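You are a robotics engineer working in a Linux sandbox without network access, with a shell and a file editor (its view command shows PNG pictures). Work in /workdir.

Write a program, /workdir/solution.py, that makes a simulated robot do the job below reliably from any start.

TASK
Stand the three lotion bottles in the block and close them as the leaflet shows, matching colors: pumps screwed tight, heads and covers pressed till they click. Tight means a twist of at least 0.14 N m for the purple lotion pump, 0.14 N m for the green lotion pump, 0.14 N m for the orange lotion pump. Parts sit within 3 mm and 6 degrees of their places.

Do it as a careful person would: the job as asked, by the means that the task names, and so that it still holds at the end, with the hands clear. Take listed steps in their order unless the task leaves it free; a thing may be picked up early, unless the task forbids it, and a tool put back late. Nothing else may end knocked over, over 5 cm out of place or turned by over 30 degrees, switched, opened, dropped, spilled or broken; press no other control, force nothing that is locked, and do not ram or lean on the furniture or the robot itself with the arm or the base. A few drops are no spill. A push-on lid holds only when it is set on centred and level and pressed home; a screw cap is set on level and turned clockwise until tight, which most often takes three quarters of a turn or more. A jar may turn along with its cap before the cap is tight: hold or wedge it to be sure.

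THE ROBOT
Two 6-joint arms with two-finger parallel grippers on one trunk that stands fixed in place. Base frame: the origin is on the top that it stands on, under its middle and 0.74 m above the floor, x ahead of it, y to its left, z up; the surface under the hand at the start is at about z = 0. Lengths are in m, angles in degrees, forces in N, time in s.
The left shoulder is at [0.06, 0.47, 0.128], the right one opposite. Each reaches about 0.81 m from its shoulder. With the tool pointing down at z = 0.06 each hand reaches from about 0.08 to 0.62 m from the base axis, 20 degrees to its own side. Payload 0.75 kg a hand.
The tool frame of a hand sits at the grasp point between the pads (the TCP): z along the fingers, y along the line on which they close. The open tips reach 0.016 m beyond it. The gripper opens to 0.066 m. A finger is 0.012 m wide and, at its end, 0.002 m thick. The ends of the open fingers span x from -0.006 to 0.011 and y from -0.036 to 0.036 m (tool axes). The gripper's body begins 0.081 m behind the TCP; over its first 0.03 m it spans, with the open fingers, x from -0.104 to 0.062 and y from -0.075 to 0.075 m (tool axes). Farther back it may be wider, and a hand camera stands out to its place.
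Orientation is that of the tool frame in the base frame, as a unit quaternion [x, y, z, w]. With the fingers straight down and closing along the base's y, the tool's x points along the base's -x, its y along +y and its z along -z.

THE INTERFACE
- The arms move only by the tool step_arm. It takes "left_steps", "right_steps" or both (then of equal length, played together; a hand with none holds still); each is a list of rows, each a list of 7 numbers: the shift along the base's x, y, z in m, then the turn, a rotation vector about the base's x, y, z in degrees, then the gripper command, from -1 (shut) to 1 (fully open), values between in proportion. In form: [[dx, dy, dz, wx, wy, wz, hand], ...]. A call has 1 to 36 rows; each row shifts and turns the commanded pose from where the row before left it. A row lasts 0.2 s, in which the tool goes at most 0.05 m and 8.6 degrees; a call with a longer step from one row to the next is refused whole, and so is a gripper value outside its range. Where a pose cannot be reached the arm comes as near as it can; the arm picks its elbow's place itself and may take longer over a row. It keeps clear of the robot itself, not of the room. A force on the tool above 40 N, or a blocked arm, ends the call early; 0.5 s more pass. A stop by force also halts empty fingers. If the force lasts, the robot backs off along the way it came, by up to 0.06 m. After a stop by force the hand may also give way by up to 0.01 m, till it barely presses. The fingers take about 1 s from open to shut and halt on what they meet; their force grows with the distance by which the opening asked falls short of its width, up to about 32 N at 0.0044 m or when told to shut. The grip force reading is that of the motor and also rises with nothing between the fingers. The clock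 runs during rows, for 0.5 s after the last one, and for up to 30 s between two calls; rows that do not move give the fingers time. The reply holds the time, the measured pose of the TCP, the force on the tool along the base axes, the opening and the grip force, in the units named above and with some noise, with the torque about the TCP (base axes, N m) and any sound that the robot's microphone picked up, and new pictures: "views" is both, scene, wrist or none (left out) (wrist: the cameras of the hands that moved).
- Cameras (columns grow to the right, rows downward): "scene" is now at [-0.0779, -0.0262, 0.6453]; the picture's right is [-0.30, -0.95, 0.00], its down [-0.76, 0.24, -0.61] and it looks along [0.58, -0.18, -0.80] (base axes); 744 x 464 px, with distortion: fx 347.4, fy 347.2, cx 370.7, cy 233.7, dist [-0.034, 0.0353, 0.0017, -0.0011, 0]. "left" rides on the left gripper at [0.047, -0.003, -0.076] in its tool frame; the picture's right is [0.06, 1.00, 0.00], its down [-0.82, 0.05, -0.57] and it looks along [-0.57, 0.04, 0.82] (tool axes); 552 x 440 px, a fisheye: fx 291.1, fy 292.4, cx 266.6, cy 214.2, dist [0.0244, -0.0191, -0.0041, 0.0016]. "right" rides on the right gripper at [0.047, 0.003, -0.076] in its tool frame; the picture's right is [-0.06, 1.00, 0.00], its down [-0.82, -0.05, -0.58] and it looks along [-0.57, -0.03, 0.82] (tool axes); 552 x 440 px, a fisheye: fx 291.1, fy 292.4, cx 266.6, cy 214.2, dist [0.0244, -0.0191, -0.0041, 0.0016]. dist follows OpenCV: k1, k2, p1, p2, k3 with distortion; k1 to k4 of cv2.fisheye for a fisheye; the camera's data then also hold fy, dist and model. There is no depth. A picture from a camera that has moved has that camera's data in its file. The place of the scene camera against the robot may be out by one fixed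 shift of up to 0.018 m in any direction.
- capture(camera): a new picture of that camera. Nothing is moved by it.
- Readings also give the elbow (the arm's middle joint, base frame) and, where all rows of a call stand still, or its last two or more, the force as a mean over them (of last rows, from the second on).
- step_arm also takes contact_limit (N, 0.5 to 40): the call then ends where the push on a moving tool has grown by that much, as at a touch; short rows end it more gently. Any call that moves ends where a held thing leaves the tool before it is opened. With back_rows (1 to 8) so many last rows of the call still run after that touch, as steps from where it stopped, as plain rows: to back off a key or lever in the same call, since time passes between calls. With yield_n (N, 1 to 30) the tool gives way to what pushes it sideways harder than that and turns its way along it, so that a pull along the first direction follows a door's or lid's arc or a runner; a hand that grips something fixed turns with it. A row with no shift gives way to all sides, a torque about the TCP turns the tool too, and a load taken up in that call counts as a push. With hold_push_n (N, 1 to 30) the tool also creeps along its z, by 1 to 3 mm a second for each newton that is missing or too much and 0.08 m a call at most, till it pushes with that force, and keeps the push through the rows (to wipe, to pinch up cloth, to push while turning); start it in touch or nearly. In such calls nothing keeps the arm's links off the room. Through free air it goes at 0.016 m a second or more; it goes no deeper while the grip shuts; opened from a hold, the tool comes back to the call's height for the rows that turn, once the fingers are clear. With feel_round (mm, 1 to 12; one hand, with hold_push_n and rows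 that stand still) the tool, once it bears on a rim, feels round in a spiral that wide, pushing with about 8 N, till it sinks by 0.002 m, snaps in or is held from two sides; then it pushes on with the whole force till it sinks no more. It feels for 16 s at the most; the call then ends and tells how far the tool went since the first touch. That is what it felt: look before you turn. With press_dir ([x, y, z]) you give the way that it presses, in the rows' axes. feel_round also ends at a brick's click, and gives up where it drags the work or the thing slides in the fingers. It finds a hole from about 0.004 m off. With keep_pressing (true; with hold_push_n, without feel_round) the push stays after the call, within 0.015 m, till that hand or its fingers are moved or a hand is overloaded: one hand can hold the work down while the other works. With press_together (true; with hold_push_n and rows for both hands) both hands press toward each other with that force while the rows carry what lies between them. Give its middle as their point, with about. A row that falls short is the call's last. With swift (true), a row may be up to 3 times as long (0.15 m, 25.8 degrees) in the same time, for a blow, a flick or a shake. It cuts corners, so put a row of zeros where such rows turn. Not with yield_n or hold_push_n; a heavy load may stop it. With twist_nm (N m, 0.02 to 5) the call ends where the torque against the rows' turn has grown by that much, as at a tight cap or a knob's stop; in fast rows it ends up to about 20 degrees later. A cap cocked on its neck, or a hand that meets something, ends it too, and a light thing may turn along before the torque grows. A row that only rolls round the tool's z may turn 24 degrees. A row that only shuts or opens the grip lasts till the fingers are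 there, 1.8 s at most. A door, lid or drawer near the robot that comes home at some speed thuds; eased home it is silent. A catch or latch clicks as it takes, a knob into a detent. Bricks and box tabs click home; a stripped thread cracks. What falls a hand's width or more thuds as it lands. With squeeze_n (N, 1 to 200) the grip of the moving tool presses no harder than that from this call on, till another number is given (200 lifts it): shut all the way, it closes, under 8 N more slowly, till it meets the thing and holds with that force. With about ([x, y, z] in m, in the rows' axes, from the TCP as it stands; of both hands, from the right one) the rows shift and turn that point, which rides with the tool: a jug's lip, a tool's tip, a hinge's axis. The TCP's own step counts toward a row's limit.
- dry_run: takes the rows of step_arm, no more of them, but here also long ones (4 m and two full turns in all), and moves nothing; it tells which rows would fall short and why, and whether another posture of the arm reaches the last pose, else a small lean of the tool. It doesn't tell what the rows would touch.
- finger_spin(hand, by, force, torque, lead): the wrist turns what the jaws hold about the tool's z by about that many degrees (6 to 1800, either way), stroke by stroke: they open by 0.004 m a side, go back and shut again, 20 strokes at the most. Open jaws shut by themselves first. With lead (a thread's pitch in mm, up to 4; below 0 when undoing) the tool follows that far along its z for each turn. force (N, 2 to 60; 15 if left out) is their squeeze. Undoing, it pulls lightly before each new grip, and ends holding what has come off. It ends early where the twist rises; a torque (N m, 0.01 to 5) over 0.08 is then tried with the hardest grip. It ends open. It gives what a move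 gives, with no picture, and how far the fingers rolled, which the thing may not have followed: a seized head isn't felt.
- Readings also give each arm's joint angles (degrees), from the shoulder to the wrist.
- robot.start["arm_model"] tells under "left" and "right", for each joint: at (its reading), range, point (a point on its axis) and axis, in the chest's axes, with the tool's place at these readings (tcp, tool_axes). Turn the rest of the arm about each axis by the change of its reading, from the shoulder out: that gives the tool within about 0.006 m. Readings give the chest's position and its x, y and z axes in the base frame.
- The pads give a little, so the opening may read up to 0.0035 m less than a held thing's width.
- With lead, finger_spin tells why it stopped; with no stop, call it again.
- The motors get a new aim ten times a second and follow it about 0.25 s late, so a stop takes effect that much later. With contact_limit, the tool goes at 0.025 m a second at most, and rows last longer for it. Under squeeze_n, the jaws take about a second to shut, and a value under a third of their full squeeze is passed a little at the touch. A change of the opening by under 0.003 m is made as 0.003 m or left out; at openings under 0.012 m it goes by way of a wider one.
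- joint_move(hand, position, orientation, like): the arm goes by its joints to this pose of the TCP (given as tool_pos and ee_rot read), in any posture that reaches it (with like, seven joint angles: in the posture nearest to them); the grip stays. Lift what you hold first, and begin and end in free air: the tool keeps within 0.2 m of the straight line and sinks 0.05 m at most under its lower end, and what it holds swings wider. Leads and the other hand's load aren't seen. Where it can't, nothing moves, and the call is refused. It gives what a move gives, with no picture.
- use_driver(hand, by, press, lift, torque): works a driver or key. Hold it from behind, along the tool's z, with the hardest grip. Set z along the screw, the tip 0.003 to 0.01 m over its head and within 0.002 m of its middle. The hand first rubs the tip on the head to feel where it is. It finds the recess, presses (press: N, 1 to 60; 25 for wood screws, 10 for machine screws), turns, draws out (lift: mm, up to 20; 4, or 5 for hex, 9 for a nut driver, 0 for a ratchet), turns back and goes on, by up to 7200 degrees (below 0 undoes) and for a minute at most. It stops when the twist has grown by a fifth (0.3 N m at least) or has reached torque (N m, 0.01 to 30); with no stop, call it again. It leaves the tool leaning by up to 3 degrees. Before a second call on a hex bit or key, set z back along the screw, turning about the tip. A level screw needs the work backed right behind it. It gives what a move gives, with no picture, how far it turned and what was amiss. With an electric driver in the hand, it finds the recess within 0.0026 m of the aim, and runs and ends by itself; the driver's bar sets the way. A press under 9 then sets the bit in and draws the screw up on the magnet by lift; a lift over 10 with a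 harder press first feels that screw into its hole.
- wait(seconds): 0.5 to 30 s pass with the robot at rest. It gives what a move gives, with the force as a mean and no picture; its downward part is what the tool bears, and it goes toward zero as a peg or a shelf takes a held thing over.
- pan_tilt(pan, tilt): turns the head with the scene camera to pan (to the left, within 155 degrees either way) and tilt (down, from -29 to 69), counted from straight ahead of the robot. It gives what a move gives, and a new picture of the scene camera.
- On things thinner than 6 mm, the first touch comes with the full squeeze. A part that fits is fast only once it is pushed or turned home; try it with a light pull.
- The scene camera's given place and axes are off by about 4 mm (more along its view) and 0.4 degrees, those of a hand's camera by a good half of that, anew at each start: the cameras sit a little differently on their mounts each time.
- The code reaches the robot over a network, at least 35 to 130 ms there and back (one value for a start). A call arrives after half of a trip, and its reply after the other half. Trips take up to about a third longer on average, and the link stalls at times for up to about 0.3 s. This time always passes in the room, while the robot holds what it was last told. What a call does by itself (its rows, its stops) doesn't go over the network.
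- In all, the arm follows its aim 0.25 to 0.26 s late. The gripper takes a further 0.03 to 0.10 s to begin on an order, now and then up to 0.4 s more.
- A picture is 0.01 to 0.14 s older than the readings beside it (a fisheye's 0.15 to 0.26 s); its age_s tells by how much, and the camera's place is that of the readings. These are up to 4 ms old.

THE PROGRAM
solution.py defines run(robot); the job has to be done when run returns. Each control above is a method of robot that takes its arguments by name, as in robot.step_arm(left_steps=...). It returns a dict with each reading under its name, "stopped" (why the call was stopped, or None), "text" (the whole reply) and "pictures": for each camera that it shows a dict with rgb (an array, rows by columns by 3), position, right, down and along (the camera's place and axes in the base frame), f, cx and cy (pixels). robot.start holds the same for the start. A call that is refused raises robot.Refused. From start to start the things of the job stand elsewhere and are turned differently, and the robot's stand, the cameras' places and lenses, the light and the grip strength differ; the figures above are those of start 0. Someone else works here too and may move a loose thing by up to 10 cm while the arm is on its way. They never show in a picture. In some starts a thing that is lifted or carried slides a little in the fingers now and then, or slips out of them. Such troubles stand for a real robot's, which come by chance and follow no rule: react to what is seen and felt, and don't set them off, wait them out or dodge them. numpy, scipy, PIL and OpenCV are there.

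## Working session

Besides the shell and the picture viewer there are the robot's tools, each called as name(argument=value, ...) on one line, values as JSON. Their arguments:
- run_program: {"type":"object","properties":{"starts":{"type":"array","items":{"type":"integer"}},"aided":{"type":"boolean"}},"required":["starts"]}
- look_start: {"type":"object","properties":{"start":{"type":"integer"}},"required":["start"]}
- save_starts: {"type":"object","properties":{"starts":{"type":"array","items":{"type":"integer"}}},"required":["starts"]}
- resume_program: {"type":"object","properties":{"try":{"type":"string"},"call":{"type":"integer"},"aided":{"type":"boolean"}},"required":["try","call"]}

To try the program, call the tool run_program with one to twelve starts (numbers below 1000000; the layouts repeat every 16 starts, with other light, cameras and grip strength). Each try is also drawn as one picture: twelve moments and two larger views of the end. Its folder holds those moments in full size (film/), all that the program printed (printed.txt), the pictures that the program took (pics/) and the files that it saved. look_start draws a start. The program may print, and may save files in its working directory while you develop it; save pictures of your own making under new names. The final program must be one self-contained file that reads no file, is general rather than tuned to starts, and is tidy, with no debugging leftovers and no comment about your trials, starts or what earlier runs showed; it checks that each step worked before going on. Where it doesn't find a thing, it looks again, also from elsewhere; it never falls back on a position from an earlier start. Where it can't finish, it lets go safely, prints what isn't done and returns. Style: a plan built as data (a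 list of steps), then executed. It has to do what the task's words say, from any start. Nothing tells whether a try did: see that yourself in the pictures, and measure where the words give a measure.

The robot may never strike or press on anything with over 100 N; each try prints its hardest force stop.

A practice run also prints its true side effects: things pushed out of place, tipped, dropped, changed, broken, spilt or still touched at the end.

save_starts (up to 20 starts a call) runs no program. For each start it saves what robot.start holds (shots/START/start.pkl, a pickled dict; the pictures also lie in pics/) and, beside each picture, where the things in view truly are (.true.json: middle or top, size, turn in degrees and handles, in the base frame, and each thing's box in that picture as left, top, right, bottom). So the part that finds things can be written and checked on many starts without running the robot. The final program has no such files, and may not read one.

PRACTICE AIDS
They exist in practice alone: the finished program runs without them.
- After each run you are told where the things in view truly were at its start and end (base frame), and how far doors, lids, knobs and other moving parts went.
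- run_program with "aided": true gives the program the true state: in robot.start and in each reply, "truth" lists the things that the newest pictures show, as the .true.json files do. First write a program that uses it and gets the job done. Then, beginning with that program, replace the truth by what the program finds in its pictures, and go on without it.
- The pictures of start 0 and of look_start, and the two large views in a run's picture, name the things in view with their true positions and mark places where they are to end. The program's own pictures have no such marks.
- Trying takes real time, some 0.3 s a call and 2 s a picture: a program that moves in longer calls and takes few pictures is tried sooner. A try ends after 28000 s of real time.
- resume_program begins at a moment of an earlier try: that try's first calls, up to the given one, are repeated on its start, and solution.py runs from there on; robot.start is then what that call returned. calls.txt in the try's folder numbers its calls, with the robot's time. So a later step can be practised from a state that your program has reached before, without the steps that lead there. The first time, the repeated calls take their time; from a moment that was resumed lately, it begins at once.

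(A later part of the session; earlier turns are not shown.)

```bash
cd /workdir && cat src/d_parts.py
```

```text
# ---------------------------------------------------------------- the parts

@dataclass
class Shape:
    """A kind of part. Its z points up when it is assembled; a bottle's label looks along -x."""
    coloured: list
    pale: list
    grips: list  # height on the axis, reach of the finger tips beyond it, width; the first serves to assemble
    squeeze: float = 200
    weight: float = 0.0

    def __post_init__(self):
        self.solids = self.coloured + self.pale
        self.half, self.round = self.coloured[0].half, self.coloured[0].round
        self.edges = np.vstack([np.insert(solid_edges(s), 13, i, 1) for i, s in enumerate(self.solids)])
        self.balls = self.edges[::3, [0, 1, 2, 12]]
        self.radius = norm(self.balls).max()
        self.bottom = (self.edges[:, 2] - self.edges[:, 12]).min()
        self.top = (self.edges[:, 2] + self.edges[:, 12]).max()


def solid_edges(solid):
    """Samples of the lines that can outline a solid: point, tangent, both faces' normals, rounding."""
    r, _, h = solid.half
    sides, low, high = (24, 0.0005, min(0.001, r / 4)) if solid.round else (4, 0.004, 0.004)
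    rows, count = [], max(2, round(h / 0.002))
    heights = (h - high) * ((2 * np.arange(count) + 1) / count - 1)
    for k in range(sides):
        out, along = rot(Z * 2 * np.pi * k / sides).T[:2]
        beside = rot(Z * 2 * np.pi / sides) @ out
        corner = (r - low) * (unit(out + beside) if solid.round else out + beside)
        rows += [[*corner + z * Z, *Z, *out, *beside, low] for z in heights]
        for end, bevel in ((-1, low), (1, high)) if r > 0.005 or k % 2 == 0 else ():
            rows += [[*(r - bevel) * (out + s * along) + end * (h - bevel) * Z, *along, *out, *end * Z, bevel]
                     for s in ([0] if solid.round else np.linspace(-0.9, 0.9, 9))]
    rows = np.array(rows)
    return np.c_[carry(solid.T, rows[:, :3]), rows[:, 3:]]


SHAPES = {
    "bottle": Shape([box((0, 0, 0), (0.021, 0.021, 0.035)), cylinder(0.0113, 0.035, 0.0502)], [],
                    [(0.011, 0.010, 0.042)], squeeze=22, weight=1.25),
    "pump": Shape([cylinder(0.015, -0.00925, 0.0096), cylinder(0.0118, 0.0096, 0.01525)],
                  [cylinder(0.0034, 0.01525, 0.02775), cylinder(0.0048, -0.0255, -0.00925),
                   cylinder(0.0018, -0.06725, -0.0255)],
                  [(0.0, 0.006, 0.030), (0.0245, 0.006, 0.007), (-0.021, 0.007, 0.010), (-0.04, 0.007, 0.004),
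                   (-0.058, 0.007, 0.004)]),
    "head": Shape([cylinder(0.0085, -0.0085, 0.0085)], [], [(0.0005, 0.0043, 0.017)]),
    "cover": Shape([cylinder(0.015, -0.017, 0.017)], [], [(0.002, 0.008, 0.030)]),
}
FLIP = pose(turn=rot(X * np.pi))


@dataclass(eq=False)
class Part:
    colour: str
    kind: str
    T: np.ndarray = None
    quality: float = 0.0
    gap: float = np.inf  # how far it has yet to go down on its seat
    failures: int = 0
    blocked: tuple = ()  # hands and poses that have failed with it
    done: bool = False

    def __str__(self):
        return f"{self.colour} {self.kind}"

    @property
    def shape(self):
        return SHAPES[self.kind]

    @property
    def middle(self):
        return self.T[:3, 3]

    @property
    def upright(self):
        return self.T[2, 2] > np.cos(15 * DEG)

    @property
    def solids(self):
        if self.T is None:
            return []
        coloured = [s.placed(self.T, self.colour) for s in self.shape.coloured]
        return coloured + [s.placed(self.T) for s in self.shape.pale]


def outline(part, T, view, solids):
    """The part's visible edge samples: point, tangent, outward, paleness, whether its colour is on both sides."""
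    shape, eye, edges = part.shape, carry(inv(T), view.eye), part.shape.edges
    sight = unit(eye - edges[:, :3])
    first, second = (sight * edges[:, 6:9]).sum(1), (sight * edges[:, 9:12]).sum(1)
    pale, sharp = edges[:, 13] >= len(shape.coloured), (edges[:, 6:9] * edges[:, 9:12]).sum(1) < 0.5
    within = sharp & (np.minimum(first, second) > 0.2) & ~pale
    chosen = within | ((first > 0) != (second > 0))
    edges, within, pale, sight = edges[chosen], within[chosen], pale[chosen], sight[chosen]
    between, across = unit(edges[:, 6:9] + edges[:, 9:12]), unit(np.cross(edges[:, 3:6], sight))
    outward = np.where(within[:, None], between, across * np.sign((across * between).sum(1, keepdims=True)))
    points, seen = edges[:, :3] + edges[:, 12:13] * outward, np.ones(len(edges), bool)
    for i, solid in enumerate(shape.solids if len(shape.solids) > 1 else []):
        seen &= ~solid.hides(eye, points) | (edges[:, 13] == i)
        if i < len(shape.coloured):
            within |= solid.hides(eye, points + 0.001 * outward - 0.1 * sight) & (edges[:, 13] != i)
    rows = place_edges(np.c_[points, edges[:, 3:6], outward, pale, within, edges[:, 11:]][seen], T)
    rows = rows[view.sees(rows[:, :3] + 0.0015 * unit(view.eye - rows[:, :3]), solids)]
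    beyond = rows[:, :3] + 0.001 * rows[:, 6:9]
    for solid in (s for s in solids if s.colour == part.colour):
        rows[solid.hides(view.eye, 2 * beyond - view.eye), 10] = 1
    return rows


def measure(part, T, view, solids, reach):
    """Searches for the part's edges: Jacobian by its twist, offsets (m), strength, resolution, edges."""
    edges = outline(part, T, view, solids)
    if len(edges) < 6:
        return None
    uv, normals = image_normals(view, edges)
    scale, pale, within = view.pixels_per_metre(T[:3, 3]), edges[:, 9:10] > 0, edges[:, 10:11] > 0

    def weigh(line, change, size):
        inner, outer = (view.tint_at(part.colour, line + k * normals[:, None]) for k in (-1.7, 1.7))
        border = np.maximum(inner - outer, 0) + 0.5 * np.minimum(inner, 0.3) * (outer < 0.5)
        rim = np.maximum(np.where(change.sum(2) < 0, 0.5, 0.2), within * (outer - inner))
        trust = np.where(pale, rim, np.where(within, 0.4 * ramp(np.maximum(inner, outer), 0, 0.3), border))
        return trust * np.minimum(size / 12, 1) * (1 + size / 100) * view.at(view.usable, line)

    offsets, strength = edge_offsets(view, uv, normals, max(2, round(reach * scale)), weigh)
    g = view.gradient(edges[:, :3], normals)
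    size = norm(g)
    g = g / size[:, None]
    return np.c_[np.cross(edges[:, :3] - T[:3, 3], g), g], offsets / size, np.minimum(strength, 1), size, edges


def spread(turn, shift, axes=np.eye(3)):
    """The information matrix of a twist with these deviations (degrees, m) along the given axes."""
    sigma = np.r_[np.broadcast_to(turn, 3) * DEG, np.broadcast_to(shift, 3)]
    both = np.kron(np.eye(2), axes)
    return both @ np.diag(sigma ** -2) @ both.T


def fit(part, T, views, solids, prior, reaches=(0.005, 0.004, 0.003, 0.002, 0.0015, 0.001)):
    """Fits the part's outline to the views, from T. Returns the pose and how well it fits, 0 to 1."""
    start, quality = T, 0.0
    alike = [s for s in solids if s.colour == part.colour and s.distance(T[:3, 3]) < 0.12]
    others = [s for s in solids if s.colour != part.colour]
    hiding = [alike + in_the_way(others, view.eye, T[:3, 3], part.shape.radius + reaches[0]) for view in views]
    for reach in reaches:
        found = [m for view, screens in zip(views, hiding) if (m := measure(part, T, view, screens, reach))]
        if not found:
            return T, 0.0
        J, offsets, strength, scale, edges = (np.concatenate(column) for column in zip(*found))
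        width, step, gone = 0.4 * reach + 0.5 / scale, np.zeros(6), twist_between(start, T)
        for _ in range(4):
            miss = offsets - J @ step
            w = strength / (1 + (miss / width) ** 2) ** 2 / (2 * width) ** 2
            step += np.linalg.solve(J.T @ (J * w[:, None]) + prior, J.T @ (w * miss) - prior @ (gone + step))
        T = nudged(T, step)
        met = np.exp(-0.5 * ((offsets - J @ step) / (0.0003 + 0.2 * reach + 0.4 / scale)) ** 2) * strength
        worth = np.array([1, 0.4, 0.8])[edges[:, 9:11].sum(1).astype(int)] * np.minimum(scale, 1500)
        quality = float(met @ np.minimum(scale, 1500) / (worth.sum() + 4000))
    return T, quality


def best_views(point, views, solids, count):
    """The sharpest views that show the neighbourhood of a point."""
    cloud = point + 0.011 * np.vstack([np.eye(3), -np.eye(3)[:2]])
    worth = [v.sees(cloud, in_the_way(solids, v.eye, point, 0.011)).mean() * v.pixels_per_metre(point) for v in views]
    return [views[i] for i in np.argsort(worth)[::-1][:count] if worth[i] > 100]


def face_colours(T, points, normal, view, solids):
    """The colours at points on a face of a part and this view's worth, which is 0 if it sees them badly."""
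    points = carry(T, points)
    facing = unit(view.eye - points.mean(0)) @ T[:3, :3] @ normal
    if facing < 0.25 or not view.sees(points, in_the_way(solids, view.eye, T[:3, 3], 0.04)).all():
        return None, 0.0
    return sample(view.image, view.project(points)), facing ** 2 * view.pixels_per_metre(T[:3, 3]) / 1000


def label_sign(part, T, view, solids):
    """Above 0 if the face along -x of T shows the white label over its coloured foot; and the view's worth."""
    points = [[-0.021, y, z] for z in (0.003, 0.009, 0.015, -0.014, -0.018, -0.022) for y in (-0.009, 0, 0.009)]
    colours, worth = face_colours(T, points, -X, view, solids)
    if not worth:
        return 0.0, 0.0
    label, foot = (np.median(c / c.mean(1, keepdims=True), 0) / view.white - 1 for c in np.split(colours + 1, 2))
    return 4 * (0.55 - label @ foot / (foot @ foot + 1e-6)), worth


def bore_sign(part, T, view, solids):
    """Above 0 if the end along -z of T is a hollow, unevenly dark, and not a flat face; and the view's worth."""
    points = [rot(Z * k * np.pi / 6) @ [r, 0, -1] * part.shape.half for r in (0.2, 0.45, 0.7) for k in range(12)]
    colours, worth = face_colours(T, points, -Z, view, solids)
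    if not worth:
        return 0.0, 0.0
    dark, bright = np.percentile(colours.max(1), [10, 85]) + 2
    body = np.percentile(sample(view.image, view.project(carry(T, 0.7 * part.shape.balls[:, :3]))).max(1), 70) + 2
    return 4 * np.log(bright / dark / 1.3) + 2 * np.log(0.35 * body / dark), worth


def neck_sign(part, T, view, solids):
    """Above 0 if the bottle's colour shows, clear of its body, where T has the neck; and the view's worth."""
    points = carry(T, [rot(Z * k * np.pi / 4) @ [0.007, 0, 0.045] for k in range(8)])
    clear = view.sees(points, solids) & ~part.shape.solids[0].placed(T).hides(view.eye, 2 * points - view.eye)
    if not clear.any():
        return 0.0, 0.0
    tint = view.tint_at(part.colour, view.project(points[clear])).mean()
    return 4 * (tint - 0.25), clear.mean() * view.pixels_per_metre(T[:3, 3]) / 1000


def orient(part, views, solids):
    """Turns the part's frame to its neck and label, or to its open end. Returns how clear the last choice was."""
    ends, faces = [np.eye(4), FLIP], [pose(turn=rot(Z * k * np.pi / 2)) for k in range(4)]
    choices = {"bottle": [(ends, neck_sign), (faces, label_sign)], "pump": []}.get(part.kind, [(ends, bore_sign)])
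    clarity = 1.0
    for turns, sign in choices:
        found = np.array([[sign(part, part.T @ turn, view, solids) for view in views] for turn in turns])
        signs, worths = found.transpose(2, 0, 1)
        scores = (np.clip(signs, -1, 1) * worths).sum(1) / (worths.sum(1) + 0.15)
        part.T, clarity = part.T @ turns[scores.argmax()], float(np.diff(np.sort(scores))[-1])
    return clarity


VOXEL = 0.005
VOXELS = np.stack(np.meshgrid(np.arange(-0.02, 0.64, VOXEL), np.arange(-0.5, 0.5, VOXEL),
                              np.arange(0.003, 0.15, VOXEL), indexing="ij"), -1).astype(np.float32)


def colour_votes(views, solids):
    """Per colour and voxel: the share of the views that show that colour there."""
    points = VOXELS.reshape(-1, 3)
    hits = np.zeros(len(points), np.float32)
    for view in views:
        strong = (np.max(list(view.tint.values()), 0) > 100) & view.usable
        for i in range(0, len(points), 50000):
            hits[i:i + 50000] += view.at(strong, view.project(points[i:i + 50000]))
    index = np.nonzero(hits >= 2)[0]
    for solid in solids:
        index = index[solid.distance(points[index]) > 0.002]
    tints, weights = np.zeros((2, len(COLOURS), len(index)))
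    for view in views:
        uv = view.project(points[index])
        weight = view.sees(points[index], solids) * np.minimum(view.pixels_per_metre(points[index]) / 1000, 1)
        tint = np.array([view.tint_at(colour, uv) for colour in COLOURS])
        tints += weight * tint
        weights += weight * (1 - 0.8 * (tint.max(0) - tint))
    votes = np.zeros((len(COLOURS), len(points)), np.float32)
    votes[:, index] = ramp(tints / (weights + 0.35), 0.35, 0.75)
    return dict(zip(COLOURS, votes.reshape(-1, *VOXELS.shape[:3])))


def blobs(votes, size, count):
    """The middles of the clearest lumps of about this size in the votes."""
    inner, outer = (ndimage.gaussian_filter(votes, k * size / VOXEL, mode="constant") for k in (0.27, 0.6))
    score = inner - outer
    peaks = np.argwhere((score == ndimage.maximum_filter(score, 5)) & (score > 0.05))
    return [VOXELS[tuple(p)].astype(float) for p in sorted(peaks, key=lambda p: -score[tuple(p)])[:count]]


def support_height(point, solids):
    """The height of the first surface below a point."""
    line = np.linspace(point, point * [1, 1, 0], 200)
    inside = np.min([s.distance(line) for s in solids], 0) < 0
    return line[inside.argmax(), 2] if inside.any() else 0.0


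def resting_poses(part, middle, floor):
    """The ways in which the part may stand or lie near a point, to start a fit from."""
    turns = {"bottle": 8, "pump": 16}.get(part.kind, 4)
    options = [rot(Z * yaw * DEG) for yaw in ((0, 30, 60) if part.kind == "bottle" else (0,))]
    options += [rot(Z * k * np.pi / max(turns / 2, 4)) @ rot(Y * np.pi / 2) for k in range(turns)]
    if part.kind == "pump":
        options += [rot(Z * k * np.pi / 4) @ rot(Y * slope * DEG) for k in range(8) for slope in (78, 123)]
    for R in options:
        height = np.abs(R[2]) @ part.shape.half if abs(R[2, 2]) > 0.9 else part.shape.half[0]
        yield pose(np.r_[middle[:2] - 0.003 * R[:2, 2] * (len(part.shape.solids) > 1), floor + height], R)


def tumbled_poses(part, middle):
    """The part around a point, leaning every way."""
    for slope, count in ((22, 5), (45, 9), (68, 12), (112, 12), (135, 9), (158, 5), (180, 1)):
        for k, roll in itertools.product(range(count), (0,) if part.shape.round else (0, 30, 60)):
            yield pose(middle, rot(Z * 2 * np.pi * k / count) @ rot(Y * slope * DEG) @ rot(Z * roll * DEG))


def fit_near(part, middle, views, solids, tumbled=False):
    """The best pose of the part around a point, and its quality."""
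    views = best_views(middle, views, solids, 6)
    if tumbled:
        starts, prior = tumbled_poses(part, middle), spread(8, 0.008)
    else:
        starts = resting_poses(part, middle, support_height(middle, solids))
        prior = spread((1, 1, 6), (0.01, 0.01, 0.0006))
    fits = [fit(part, T, views[:4], solids, prior, (0.007, 0.005, 0.003)) for T in starts]
    fits = [fit(part, T, views, solids, spread(10, 0.01), (0.003, 0.002, 0.0015, 0.001))
            for T, _ in sorted(fits, key=lambda f: -f[1])[:4]]
    T, quality = max(fits, key=lambda f: f[1])
    return T, quality * (1 if rests(part, T, solids) else 0.75) * (0.9 if tumbled else 1)


def rests(part, T, solids):
    """Whether the part at T lies on something, neither floating nor sunk in."""
    balls = part.shape.balls
    points = carry(T, balls[:, :3])
    gaps = np.min([s.distance(points) for s in solids], 0) - balls[:, 3]
    lowered = np.min([s.distance(points - 0.003 * Z) for s in solids], 0) - balls[:, 3]
    return ((lowered < 0.001) & (lowered < gaps - 0.002)).any() and np.percentile(gaps, 3) > -0.003


def fit_again(part, T, views, solids):
    """Fits the part near a known pose. A bottle's neck is left out where a pump may be on it."""
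    if part.kind == "bottle" and T[2, 2] > 0.9:
        solids = [*solids, cylinder(0.015, 0.0355, 0.06).placed(T, part.colour)]
    return fit(part, T, best_views(T[:3, 3], views, solids, 6), solids, spread(8, 0.005))


def candidates(part, seat, middles, views, solids):
    """Poses of the part with their qualities: on its seat, around the middles, askew on its seat, tumbled."""

    def from_seat(rise, turn):
        T, quality = fit_again(part, seat @ pose(rise * Z, rot(turn * 9 * DEG)), views, solids)
        return T, quality * (quality > 0.5)

    yield from_seat(0, 0 * Z)
    yield from (fit_near(part, middle, views, solids) for middle in middles[:6])
    yield from itertools.starmap(from_seat, itertools.product((0.005, 0.014, 0.024), (0 * Z, X, -X, Y, -Y)))
    yield from (fit_near(part, middle, views, solids) for middle in middles[6:] if part.quality < 0.55)
    yield from (fit_near(part, middle, views, solids, True) for middle in middles[:3] if part.quality < 0.55)


def find_parts(seats, views, solids):
    """Finds each part on its seat or anywhere on the table, the clear cases first; the others keep no pose."""
    votes, solids = colour_votes(views, solids), [TABLE, *solids]
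    sizes = {"bottle": 0.05, "cover": 0.03, "pump": 0.026, "head": 0.017}
    for part in seats:
        part.T, part.quality = None, 0.0
    for least, (kind, size) in itertools.product((0.5, 0.3), sizes.items()):
        for part in (p for p in seats if p.kind == kind and p.T is None):
            for T, quality in candidates(part, seats[part], blobs(votes[part.colour], size, 16), views, solids):
                if quality > max(part.quality, least):
                    part.T, part.quality = T, quality
                if part.quality > 0.65:
                    break
            for solid in part.solids:
                votes[part.colour][solid.distance(VOXELS) < 0.005] = 0
            solids += part.solids
```

```bash
cd /workdir && cat src/f_plan.py
```

```text
# ---------------------------------------------------------------- clearance and paths

JOINT_LOW = np.array([-170, -25, 26, -165, 15, -168]) * DEG
JOINT_HIGH = np.array([170, 67, 160, 165, 120, 168]) * DEG
STAND = [cylinder(0.06, 0, 0.7)] + [cylinder(radius, 0, top).placed(pose(SHOULDER[hand] * [1, 1, 0]))
                                    for hand in HANDS for radius, top in ((0.125, 0.025), (0.08, 0.17))]
GUARD = 0.022  # how far the robot itself keeps a hand from mast and shoulders
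WALLS = [box((0.3, side * 0.7, 0.5), (1, 0.1, 0.5)) for side in (-1, 1)] + [box((0.82, 0, 0.5), (0.1, 1, 0.5))]
BODY_BALLS = np.array([[x, y, -0.085, 0.018] for x in (-0.01, 0.01) for y in np.linspace(-0.064, 0.064, 6)]
                      + [[0.051, 0, -0.080, 0.017], [0.035, 0, -0.092, 0.016], [-0.055, 0, -0.115, 0.028]]
                      + [[x, y, z, 0.016] for x, z in ((-0.075, -0.103), (-0.098, -0.098), (-0.105, -0.120),
                                                       (-0.08, -0.128)) for y in (-0.013, 0.013)]
                      + [[0, 0, z, 0.042] for z in (-0.125, -0.16, -0.2)])


@functools.cache
def hand_balls(opening):
    """Balls (x, y, z, radius) in tool axes that outline the hand, with some room to spare."""
    sections, balls = np.array(FINGER_SECTIONS)[::-1], []
    for side, z in itertools.product((-1, 1), np.r_[0.016, 0.012, 0.007, np.arange(0, -0.07, -0.008)]):
        x0, x1, y0, y1 = (np.interp(z, sections[:, 0], column) for column in sections[:, 1:].T)
        spare = np.interp(z, [-0.04, 0.012], [0.002, 0.0003])
        balls += [[x, side * (opening / 2 + y), z, spare] for x in np.linspace(x0, x1, 3) for y in (y0, y1)]
    return np.vstack([balls, BODY_BALLS])


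def ball_gaps(T, balls, solids, enough=0.03):
    """For each pose in the stack T: the least gap between the balls, carried by it, and the solids."""
    gaps = np.full(len(T), enough)
    if len(T) == 0:
        return gaps
    groups = np.pad(balls, ((0, -len(balls) % 12), (0, 0)), "edge").reshape(-1, 12, 4)
    middles, turns = groups[..., :3].mean(1), T[:, :3, :3].transpose(0, 2, 1)
    radii = (norm(groups[..., :3] - middles[:, None]) + groups[..., 3]).max(1) + enough
    middles = middles @ turns + T[:, None, :3, 3]
    low, high = middles.min(0) - radii[:, None], middles.max(0) + radii[:, None]
    for solid in solids:
        extent = np.abs(solid.T[:3, :3]) @ solid.half
        near = np.nonzero(((low < solid.T[:3, 3] + extent) & (high > solid.T[:3, 3] - extent)).all(1))[0]
        if len(near):
            i, k = np.nonzero(solid.distance(middles[:, near]) < radii[near])
            points = groups[near[k], :, :3] @ turns[i] + T[i, None, :3, 3]
            np.minimum.at(gaps, i, (solid.distance(points) - groups[near[k], :, 3]).min(1))
    return gaps


def elbow_of(hand, q):
    heading, slope = SIDE[hand] * q[..., 0], q[..., 1] + CRANK
    way = np.stack([np.cos(heading) * np.sin(slope), np.sin(heading) * np.sin(slope), np.cos(slope)], -1)
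    return SHOULDER[hand] + UPPER_ARM * way


def posture_ok(hand, T, q, solids):
    """Which postures keep within the joints' range, with the forearm clear of hand and solids."""
    ok = ((q > JOINT_LOW) & (q < JOINT_HIGH)).all(1)
    elbow, wrist = elbow_of(hand, q[ok]), carry_each(T[ok], -HAND_LENGTH * Z)
    forearm = elbow[:, None] + np.linspace(0, 0.9, 8)[:, None] * (wrist - elbow)[:, None]
    clear = norm(forearm - carry_each(T[ok], np.array([-0.09, 0, -0.117]))[:, None]).min(1) > 0.07
    for solid in solids:
        if solid.T[2, 3] + solid.half.max() > 0.16 and solid is not TABLE:
            clear &= solid.distance(forearm).min(1) > 0.04
    ok[ok] = clear
    return ok


def arm_solids(hand, T):
    """Solids that hold an arm whose tool is at T."""
    joints = [SHOULDER[hand], np.nan_to_num(elbow_of(hand, inverse(hand, T))), carry(T, -HAND_LENGTH * Z)]
    limbs = [cylinder(0.05, -0.03, norm(b - a) + 0.03).placed(pose(a, turn_onto(Z, unit(b - a))))
             for a, b in zip(joints, joints[1:])]
    body, fingers = box((-0.025, 0, -0.11), (0.095, 0.08, 0.045)), box((0, 0, -0.025), (0.03, 0.065, 0.042))
    return [*limbs, body.placed(T), fingers.placed(T)]


def glide(hand, a, b):
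    """Joint angles from a to b, spaced to be played as rows, slower near both ends."""
    sweep = max(np.abs(b - a).max(), np.abs(b - a)[[1, 2, 4]].sum() / 2)
    step = twist_between(forward(hand, a), forward(hand, b))
    n = int(max(norm(step[3:]) / 0.03, norm(step[:3]) / (7 * DEG), sweep / (7 * DEG))) + 2
    share = np.arange(1, n + 1) / n
    return a + (share - 0.08 * np.sin(2 * np.pi * share))[:, None] * (b - a)


def waypoints(hand, q, chance):
    """Postures by which the hand may get away from q: higher, drawn back, aside, or nearer to a raised rest."""
    T, rest = forward(hand, q), np.r_[np.clip(q[0], 20 * DEG, 75 * DEG), 0, 75 * DEG, 0, 75 * DEG, q[5]]
    lifted = [shifted(T, up * Z) @ pose(-back * Z) for up in (0, 0.025, 0.05, 0.09, 0.15) for back in (0, 0.03, 0.07)]
    lifted += [shifted(T, rot(Z * way) @ shift) for way in ANGLES[::6] for shift in ([0.03, 0, 0.01], [0.06, 0, 0.06])]
    share = chance.uniform(0, 1, (60, 1))
    blends = q + share * (rest - q + chance.normal(0, DEG, (60, 6)) * [20, 10, 15, 15, 15, 25])
    found = np.vstack([q, inverse(hand, np.array(lifted[1:])), blends])
    return found[np.isfinite(found).all(1)]


def free_path(arm, goal, balls, solids, chance, margin):
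    """A short joint path to the goal, over two waypoints, that keeps the balls clear of the solids."""
    tools = np.array([arm.calibration.tool(arm.hand, q) for q in (arm.q, goal)])
    end_gaps = ball_gaps(tools, balls, solids)
    first, last = waypoints(arm.hand, arm.q, chance), waypoints(arm.hand, goal, chance)
    nodes = np.vstack([first, last])

    @functools.cache
    def leg(i, j):
        """The path between two nodes, or None if it is not clear."""
        if i == j:
            return nodes[:0]
        path = glide(arm.hand, nodes[i], nodes[j])
        postures = np.vstack([path, (path + np.vstack([nodes[i], path[:-1]])) / 2])
        T = np.array([arm.calibration.tool(arm.hand, q) for q in postures])
        away = norm(T[:, None, :3, 3] - tools[:, :3, 3])
        needed = np.minimum((end_gaps - 0.003 + 8 * margin * away).min(1), margin)
        ok = (posture_ok(arm.hand, T, postures, solids) | (away[:, 0] < 0.03)).all()
        return path if ok and (ball_gaps(T, balls, solids) >= needed).all() else None

    n = len(first)
    lengths = norm((nodes[:, None] - nodes) * [1, 1, 0.8, 0.4, 0.4, 0.2]) + 0.05 * (1 - np.eye(len(nodes)))
    totals = lengths[0, :n, None] + lengths[:n, n:] + lengths[n:, n]
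    for _ in range(300):
        i, j = np.unravel_index(totals.argmin(), totals.shape)
        if leg(0, i) is None:
            totals[i] = np.inf
        elif leg(n + j, n) is None:
            totals[:, j] = np.inf
        elif leg(i, n + j) is None:
            totals[i] += 0.06
            totals[:, j] += 0.06
            totals[i, j] = np.inf
        else:
            return np.vstack([leg(0, i), leg(i, n + j), leg(n + j, n)])
    return None


# ---------------------------------------------------------------- grasps, and routes by way of regrasps

PAD, TIP_REACH = np.array([0.0027, 0, 0.01]), 0.016  # in tool axes: the middle between the pads, the tips' end
ANGLES = np.arange(-180, 180, 7.5) * DEG
STATIONS = ((0.22, 0.0), (0.24, 0.09), (0.24, -0.09), (0.24, 0.2), (0.18, -0.2))


@dataclass
class Site:
    """A pose in which a part rests, and the shifts, each from there, by which it is lifted out."""
    T: np.ndarray
    way_out: np.ndarray
    lean: float = 61 * DEG
    seat: bool = False


@dataclass
class Grasp:
    hand: str
    tool: np.ndarray
    width: float
    opening: float
    cost: float


def grasp_pose(grip, turn, lean, middle=PAD[0]):
    """The tool in a part's axes."""
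    return pose(grip[0] * Z, downward(turn, lean)) @ pose((-middle, 0, grip[1] - TIP_REACH))


@functools.cache
def holds_of(kind):
    """The ways in which a part can sit in the fingers: the tool in the part's axes, and the width."""
    shape, tools, widths = SHAPES[kind], [], []
    for grip in shape.grips:
        turns = ANGLES[::48 if shape.round else 12]
        poses = np.array([grasp_pose(grip, turn, lean) for turn in turns for lean in ANGLES])
        tools += list(poses[ball_gaps(poses, hand_balls(grip[2] + 0.002), shape.solids) > 0])
        widths += [grip[2]] * (len(tools) - len(widths))
    return np.array(tools), np.array(widths)


def withdrawn(shape, tool, share=1.0):
    """The tool drawn back along its fingers until it is clear of the part."""
    height, depth, _ = shape.grips[0]
    return tool @ pose(-share * max(shape.top - height + depth + 0.006, 0.038) * Z)


def about_axis(shape):
    """The turns about its axis that leave a part as it is."""
    return np.array([pose(turn=rot(Z * turn)) for turn in (ANGLES if shape.round else [0])])


def discomfort(q):
    """A cost for postures near the joints' limits or the end of the arm's reach."""
    limits = ramp(np.minimum(q - JOINT_LOW, JOINT_HIGH - q), 14 * DEG, 0)
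    stretch = ramp(q[:, 2], 62 * DEG, 30 * DEG)
    return 0.3 * (limits ** 2).sum(1) + 0.25 * stretch ** 2 + 0.04 * q[:, 3] ** 2 + 0.01 * q[:, 5] ** 2


class Planner:
    """Plans the hands' poses for one part among the other solids; `chance` varies its choices."""

    def __init__(self, calibration, part, obstacles, parked, chance=None):
        self.calibration, self.part, self.shape = calibration, part, part.shape
        self.obstacles, self.parked, self.chance = obstacles, parked, chance
        self.board = calibration.solids(["board"])[0]
        self.solids = [TABLE, self.board, *obstacles]
        self.holds, self.widths = holds_of(part.kind)
        self.main = self.widths == self.widths[0]

    def gaps(self, stages, opening):
        """The hand's clearance along each column of poses; that of its tips counts threefold."""
        balls, tools = hand_balls(round(opening, 4)), stages.reshape(-1, 4, 4)
        tips, rest = balls[balls[:, 2] >= 0], balls[balls[:, 2] < 0]
        gaps = np.minimum(3 * ball_gaps(tools, tips, self.solids, 0.003), ball_gaps(tools, rest, self.solids, 0.009))
        return gaps.reshape(stages.shape[:2]).min(0)

    def reach(self, hand, stages):
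        """The discomfort of running through each column of tool poses; infinite where the arm cannot."""
        ok, cost, last = np.ones(stages.shape[1], bool), np.zeros(stages.shape[1]), None
        for tools in stages:
            q = self.calibration.joints(hand, tools)
            ok[ok] = posture_ok(hand, tools[ok], q[ok], self.obstacles + self.parked[hand])
            ok &= last is None or np.abs(q - last).max(1) < 50 * DEG
            cost, last = np.fmax(cost, discomfort(q)), q
        return np.where(ok, cost, np.inf)

    def rate(self, site, tools, width):
        """Per hand and tool pose: the cost of taking or leaving the part at a site, and the opening to use."""
        lean, roll = np.arccos(np.clip(-tools[:, 2, 2], -1, 1)), np.abs(tools[:, 2, 1])
        index = np.nonzero((lean < site.lean) & (roll < (0.51 if site.seat else 0.73)))[0]
        stages = np.array([withdrawn(self.shape, tools), tools, *(tools + pose(s) - np.eye(4) for s in site.way_out)])
        costs = np.full((2, len(tools)), np.inf)
        costs[:, index] = [(3 if site.seat else 1) * self.reach(hand, stages[:, index]) for hand in HANDS]
        index = index[np.isfinite(costs[:, index]).any(0)]
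        carried = self.gaps(stages[1:, index], width)
        crowding, openings = np.full(len(tools), np.inf), np.zeros(len(tools))
        for play, extra in ((0.018, 0), (0.012, 0.05), (0.007, 0.3)):
            undecided = (crowding[index] > extra + 0.05) & (carried > -0.002)
            index, carried = index[undecided], carried[undecided]
            back, at = stages[:2, index]
            gap = np.minimum(carried, self.gaps(np.array([at, 0.4 * back + 0.6 * at, back]), width + play))
            cost = np.where(gap > -0.002, extra + 1.2 * (1 - gap / 0.009) ** 2, np.inf)
            openings[index[cost < crowding[index]]] = width + play
            crowding[index] = np.minimum(crowding[index], cost)
        costs += crowding + 2 * roll ** 2 + (0.6 if site.seat else 0.25) * (lean / site.lean) ** 2
        for hand, T in self.part.blocked:
            alike = ramp(tools[:, :3, 2] @ T[:3, 2], np.cos(35 * DEG), 1) * (norm(tools[:, :3, 3] - T[:3, 3]) < 0.1)
            costs[HANDS.index(hand)] += 1.2 * alike
        return costs + (0 if self.chance is None else self.chance.uniform(0, 0.8, costs.shape)), openings

    def choose(self, site, tools, width, hands=HANDS):
        """The best of the tool poses at a site."""
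        costs, openings = self.rate(site, tools, width)
        costs[[hand not in hands for hand in HANDS]] = np.inf
        h, i = np.unravel_index(costs.argmin(), costs.shape)
        return Grasp(HANDS[h], tools[i], width, openings[i], costs[h, i])

    def release(self, hold, site):
        """The best way to leave the held part at a site."""
        return self.choose(site, site.T @ about_axis(self.shape) @ inv(hold.grip), hold.width, [hold.arm.hand])

    def starts(self):
        """The part's present pose, with each way out that is free."""
        T = self.part.T
        if self.shape.round and abs(T[2, 2]) < 0.95:
            T = T @ pose(turn=rot(Z * np.arctan2(T[2, 1], T[2, 0])))
        allowed = min(ball_gaps(T[None], self.shape.balls, self.obstacles)[0], 0.001) - 0.0015

        def free(*corners):
            poses = [shifted(T, s) for a, b in zip((0 * Z, *corners), corners) for s in np.linspace(a, b, 12)]
            return ball_gaps(np.array(poses), self.shape.balls, self.obstacles).min() > allowed

        if self.part.upright or free(0.09 * Z):
            return [Site(T, np.array([max(0.035, self.part.upright * (0.003 - self.shape.bottom)) * Z]))]
        sites = []
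        for turn, lift in itertools.product(ANGLES[::6], (0.008, 0.022, 0.036)):
            slides = [rot(Z * turn) @ [slide, 0, lift] for slide in (0.012, 0.024, 0.036, 0.05, 0.07, 0.09, 0.11)]
            slides = [s for s in slides if free(lift * Z, s, s + (0.088 - lift) * Z)][:2 if lift < 0.01 else 1]
            sites += [Site(T, np.array([lift * Z, s, s + (0.078 - lift) * Z])) for s in slides]
        return sites

    def stations(self):
        """Free, level spots where the part may be set down, in each useful posture."""
        grid = np.array(list(itertools.product(np.arange(0.1, 0.3, 0.01), np.arange(-0.28, 0.281, 0.01), [0])))
        room = np.min([solid.distance(grid + 0.026 * Z) for solid in self.obstacles], 0)
        on_board = np.all([self.board.distance(grid + 0.03 * way) < 0 for way in (X, -X, Y, -Y)], 0)
        level = on_board | (self.board.distance(grid) > 0.04)
        R = self.part.T[:3, :3]
        side = np.abs(R[2, :2]).argmax()
        lying = rot(Y * np.pi / 2) if self.shape.round else turn_onto(R[:, side] * np.sign(R[2, side]), Z) @ R
        postures = [] if self.part.kind == "pump" else [(np.eye(3), self.shape.half[2])]
        if self.part.kind == "pump" or not self.part.upright:
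            postures.append((lying, self.shape.half[0]))
        sites = []
        for anchor, (R, height) in itertools.product(STATIONS, postures):
            i = np.where(level, np.minimum(room, 0.07) - 0.25 * norm(grid[:, :2] - anchor), -1).argmax()
            place = grid[i] + (height + BOARD_TOP * on_board[i] + 0.0004) * Z
            turns = ANGLES[::48 if self.shape.round and R[2, 2] > 0.5 else 4]
            poses = np.array([pose(place, rot(Z * turn) @ R) for turn in turns])
            roomy = ball_gaps(poses, self.shape.balls, self.obstacles) > 0.012
            sites += [Site(T, np.array([0.035 * Z])) for T in poses[roomy]]
        return sites

    def options(self, site, wanted):
        """Per hand and wanted hold: the cost of the best grasp at a site, and that grasp."""
        costs, grasps = np.full((2, len(self.holds)), np.inf), {}
        for width in set(self.widths[wanted]):
            index = np.nonzero(wanted & (self.widths == width))[0]
            tools = site.T @ about_axis(self.shape)[::2 if abs(site.T[2, 2]) > 0.95 else 1] @ self.holds[index, None]
            rated, openings = self.rate(site, tools.reshape(-1, 4, 4), width)
            rated, openings = rated.reshape(2, *tools.shape[:2]), openings.reshape(tools.shape[:2])
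            costs[:, index] = rated.min(2) + 0.3 * ~self.main[index]
            for h, i in np.argwhere(np.isfinite(costs[:, index])):
                j = rated[h, i].argmin()
                grasp = Grasp(HANDS[h], tools[i, j], width, openings[i, j], rated[h, i, j])
                grasps[h * len(self.holds) + index[i]] = grasp
        return costs.ravel(), grasps

    def pickups(self):
        return [(site, self.options(site, self.main | (site.T[2, 2] < 0.7))) for site in self.starts()]

    @property
    def difficulty(self):
        """The cost of the easiest grasp of the part where it is."""
        return min([costs.min() for _, (costs, _) in self.pickups] + [9])

    def route(self, seat, direct):
        """The first leg of the cheapest route to the seat: the site to leave, the grasp, the site to go to."""
        if self.difficulty >= 9:
            raise Trouble(f"no hand can take the {self.part}")
        sites, options = map(list, zip((seat, self.options(seat, self.main)), *self.pickups))
        starts = slice(1, len(sites))
        usable = np.isfinite([costs for costs, _ in options[starts]]).reshape(-1, len(self.holds)).any(0)
        if not direct or min((costs + options[0][0]).min() for costs, _ in options[starts]) > 1.1:
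            sites += self.stations()
            options += [self.options(site, self.main | usable) for site in sites[starts.stop:]]
        costs = np.array([costs for costs, _ in options])
        legs = np.array([1 + (row + costs).min(1) for row in costs])
        legs[:, starts] = np.inf
        legs[starts, 0] += 0 if direct else np.inf
        remaining = np.r_[0, np.full(len(sites) - 1, np.inf)]
        for _ in range(3):
            remaining = np.minimum(remaining, (legs + remaining).min(1))
        totals = legs[starts] + remaining
        if not np.isfinite(totals).any():
            raise Trouble(f"there is no way to bring the {self.part} to its place")
        a, b = np.unravel_index(totals.argmin(), totals.shape)
        return sites[1 + a], options[1 + a][1][(costs[1 + a] + costs[b]).argmin()], sites[b]

    def stroke(self, middle):
        """The hand, and the longest run of tool poses, for turning the part clockwise about this middle."""
        site, best = Site(pose(middle), np.array([0 * Z])), (-np.inf, None, None)
        for lean in np.array([0, 5, -5, 10, -10, 18]) * DEG:
            tools = site.T @ about_axis(self.shape)[::-1] @ grasp_pose((0, 0.0025), 0, lean, 0)
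            clear = self.gaps(tools[None], self.widths[0] + 0.016) > 0.006
            for hand, cost in zip(HANDS, np.where(clear, self.rate(site, tools, self.widths[0])[0], np.inf)):
                q = self.calibration.joints(hand, tools)
                for first, count in itertools.product(np.nonzero(np.isfinite(cost))[0], (9, 13, 19, 25, 33)):
                    run = (first + np.arange(count)) % len(tools)
                    worth = count / 33 - cost[run].max() - 3 * abs(lean) - 0.7 * (lean != 0)
                    if worth > best[0] and np.abs(np.diff(q[run], axis=0)).max() < 20 * DEG:
                        best = worth, hand, tools[run]
        if best[1] is None:
            raise Trouble(f"no hand can turn the {self.part}")
        return best[1:]

    def viewpoint(self, side):
        """The hand and tool pose, well above the table, whose camera shows the part best from the given direction."""
        turns = [downward(yaw, lean * DEG) for yaw in ANGLES[::2] for lean in (-15, 0, 15, 30, 42)]
        tools = np.array([pose(self.part.middle - R @ (distance * SIGHT + CAMERA), R)
                          for R in turns for distance in (0.16, 0.19, 0.22, 0.25)])
        tools = tools[tools[:, 2, 3] > 0.07]
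        eyes = carry_each(tools, CAMERA)
        clear = ball_gaps(tools, hand_balls(FULL_OPENING), self.solids + self.part.solids) > 0.02
        for solid in self.obstacles:
            clear &= ~solid.hides(self.part.middle, eyes)
        worth = unit(eyes - self.part.middle) @ side - 2 * norm(eyes - self.part.middle)
        worth = np.where(clear, worth - 0.3 * np.array([self.reach(hand, tools[None]) for hand in HANDS]), -np.inf)
        if not np.isfinite(worth).any():
            raise Trouble(f"no camera can look at the {self.part}")
        h, i = np.unravel_index(worth.argmax(), worth.shape)
        return HANDS[h], tools[i]
```

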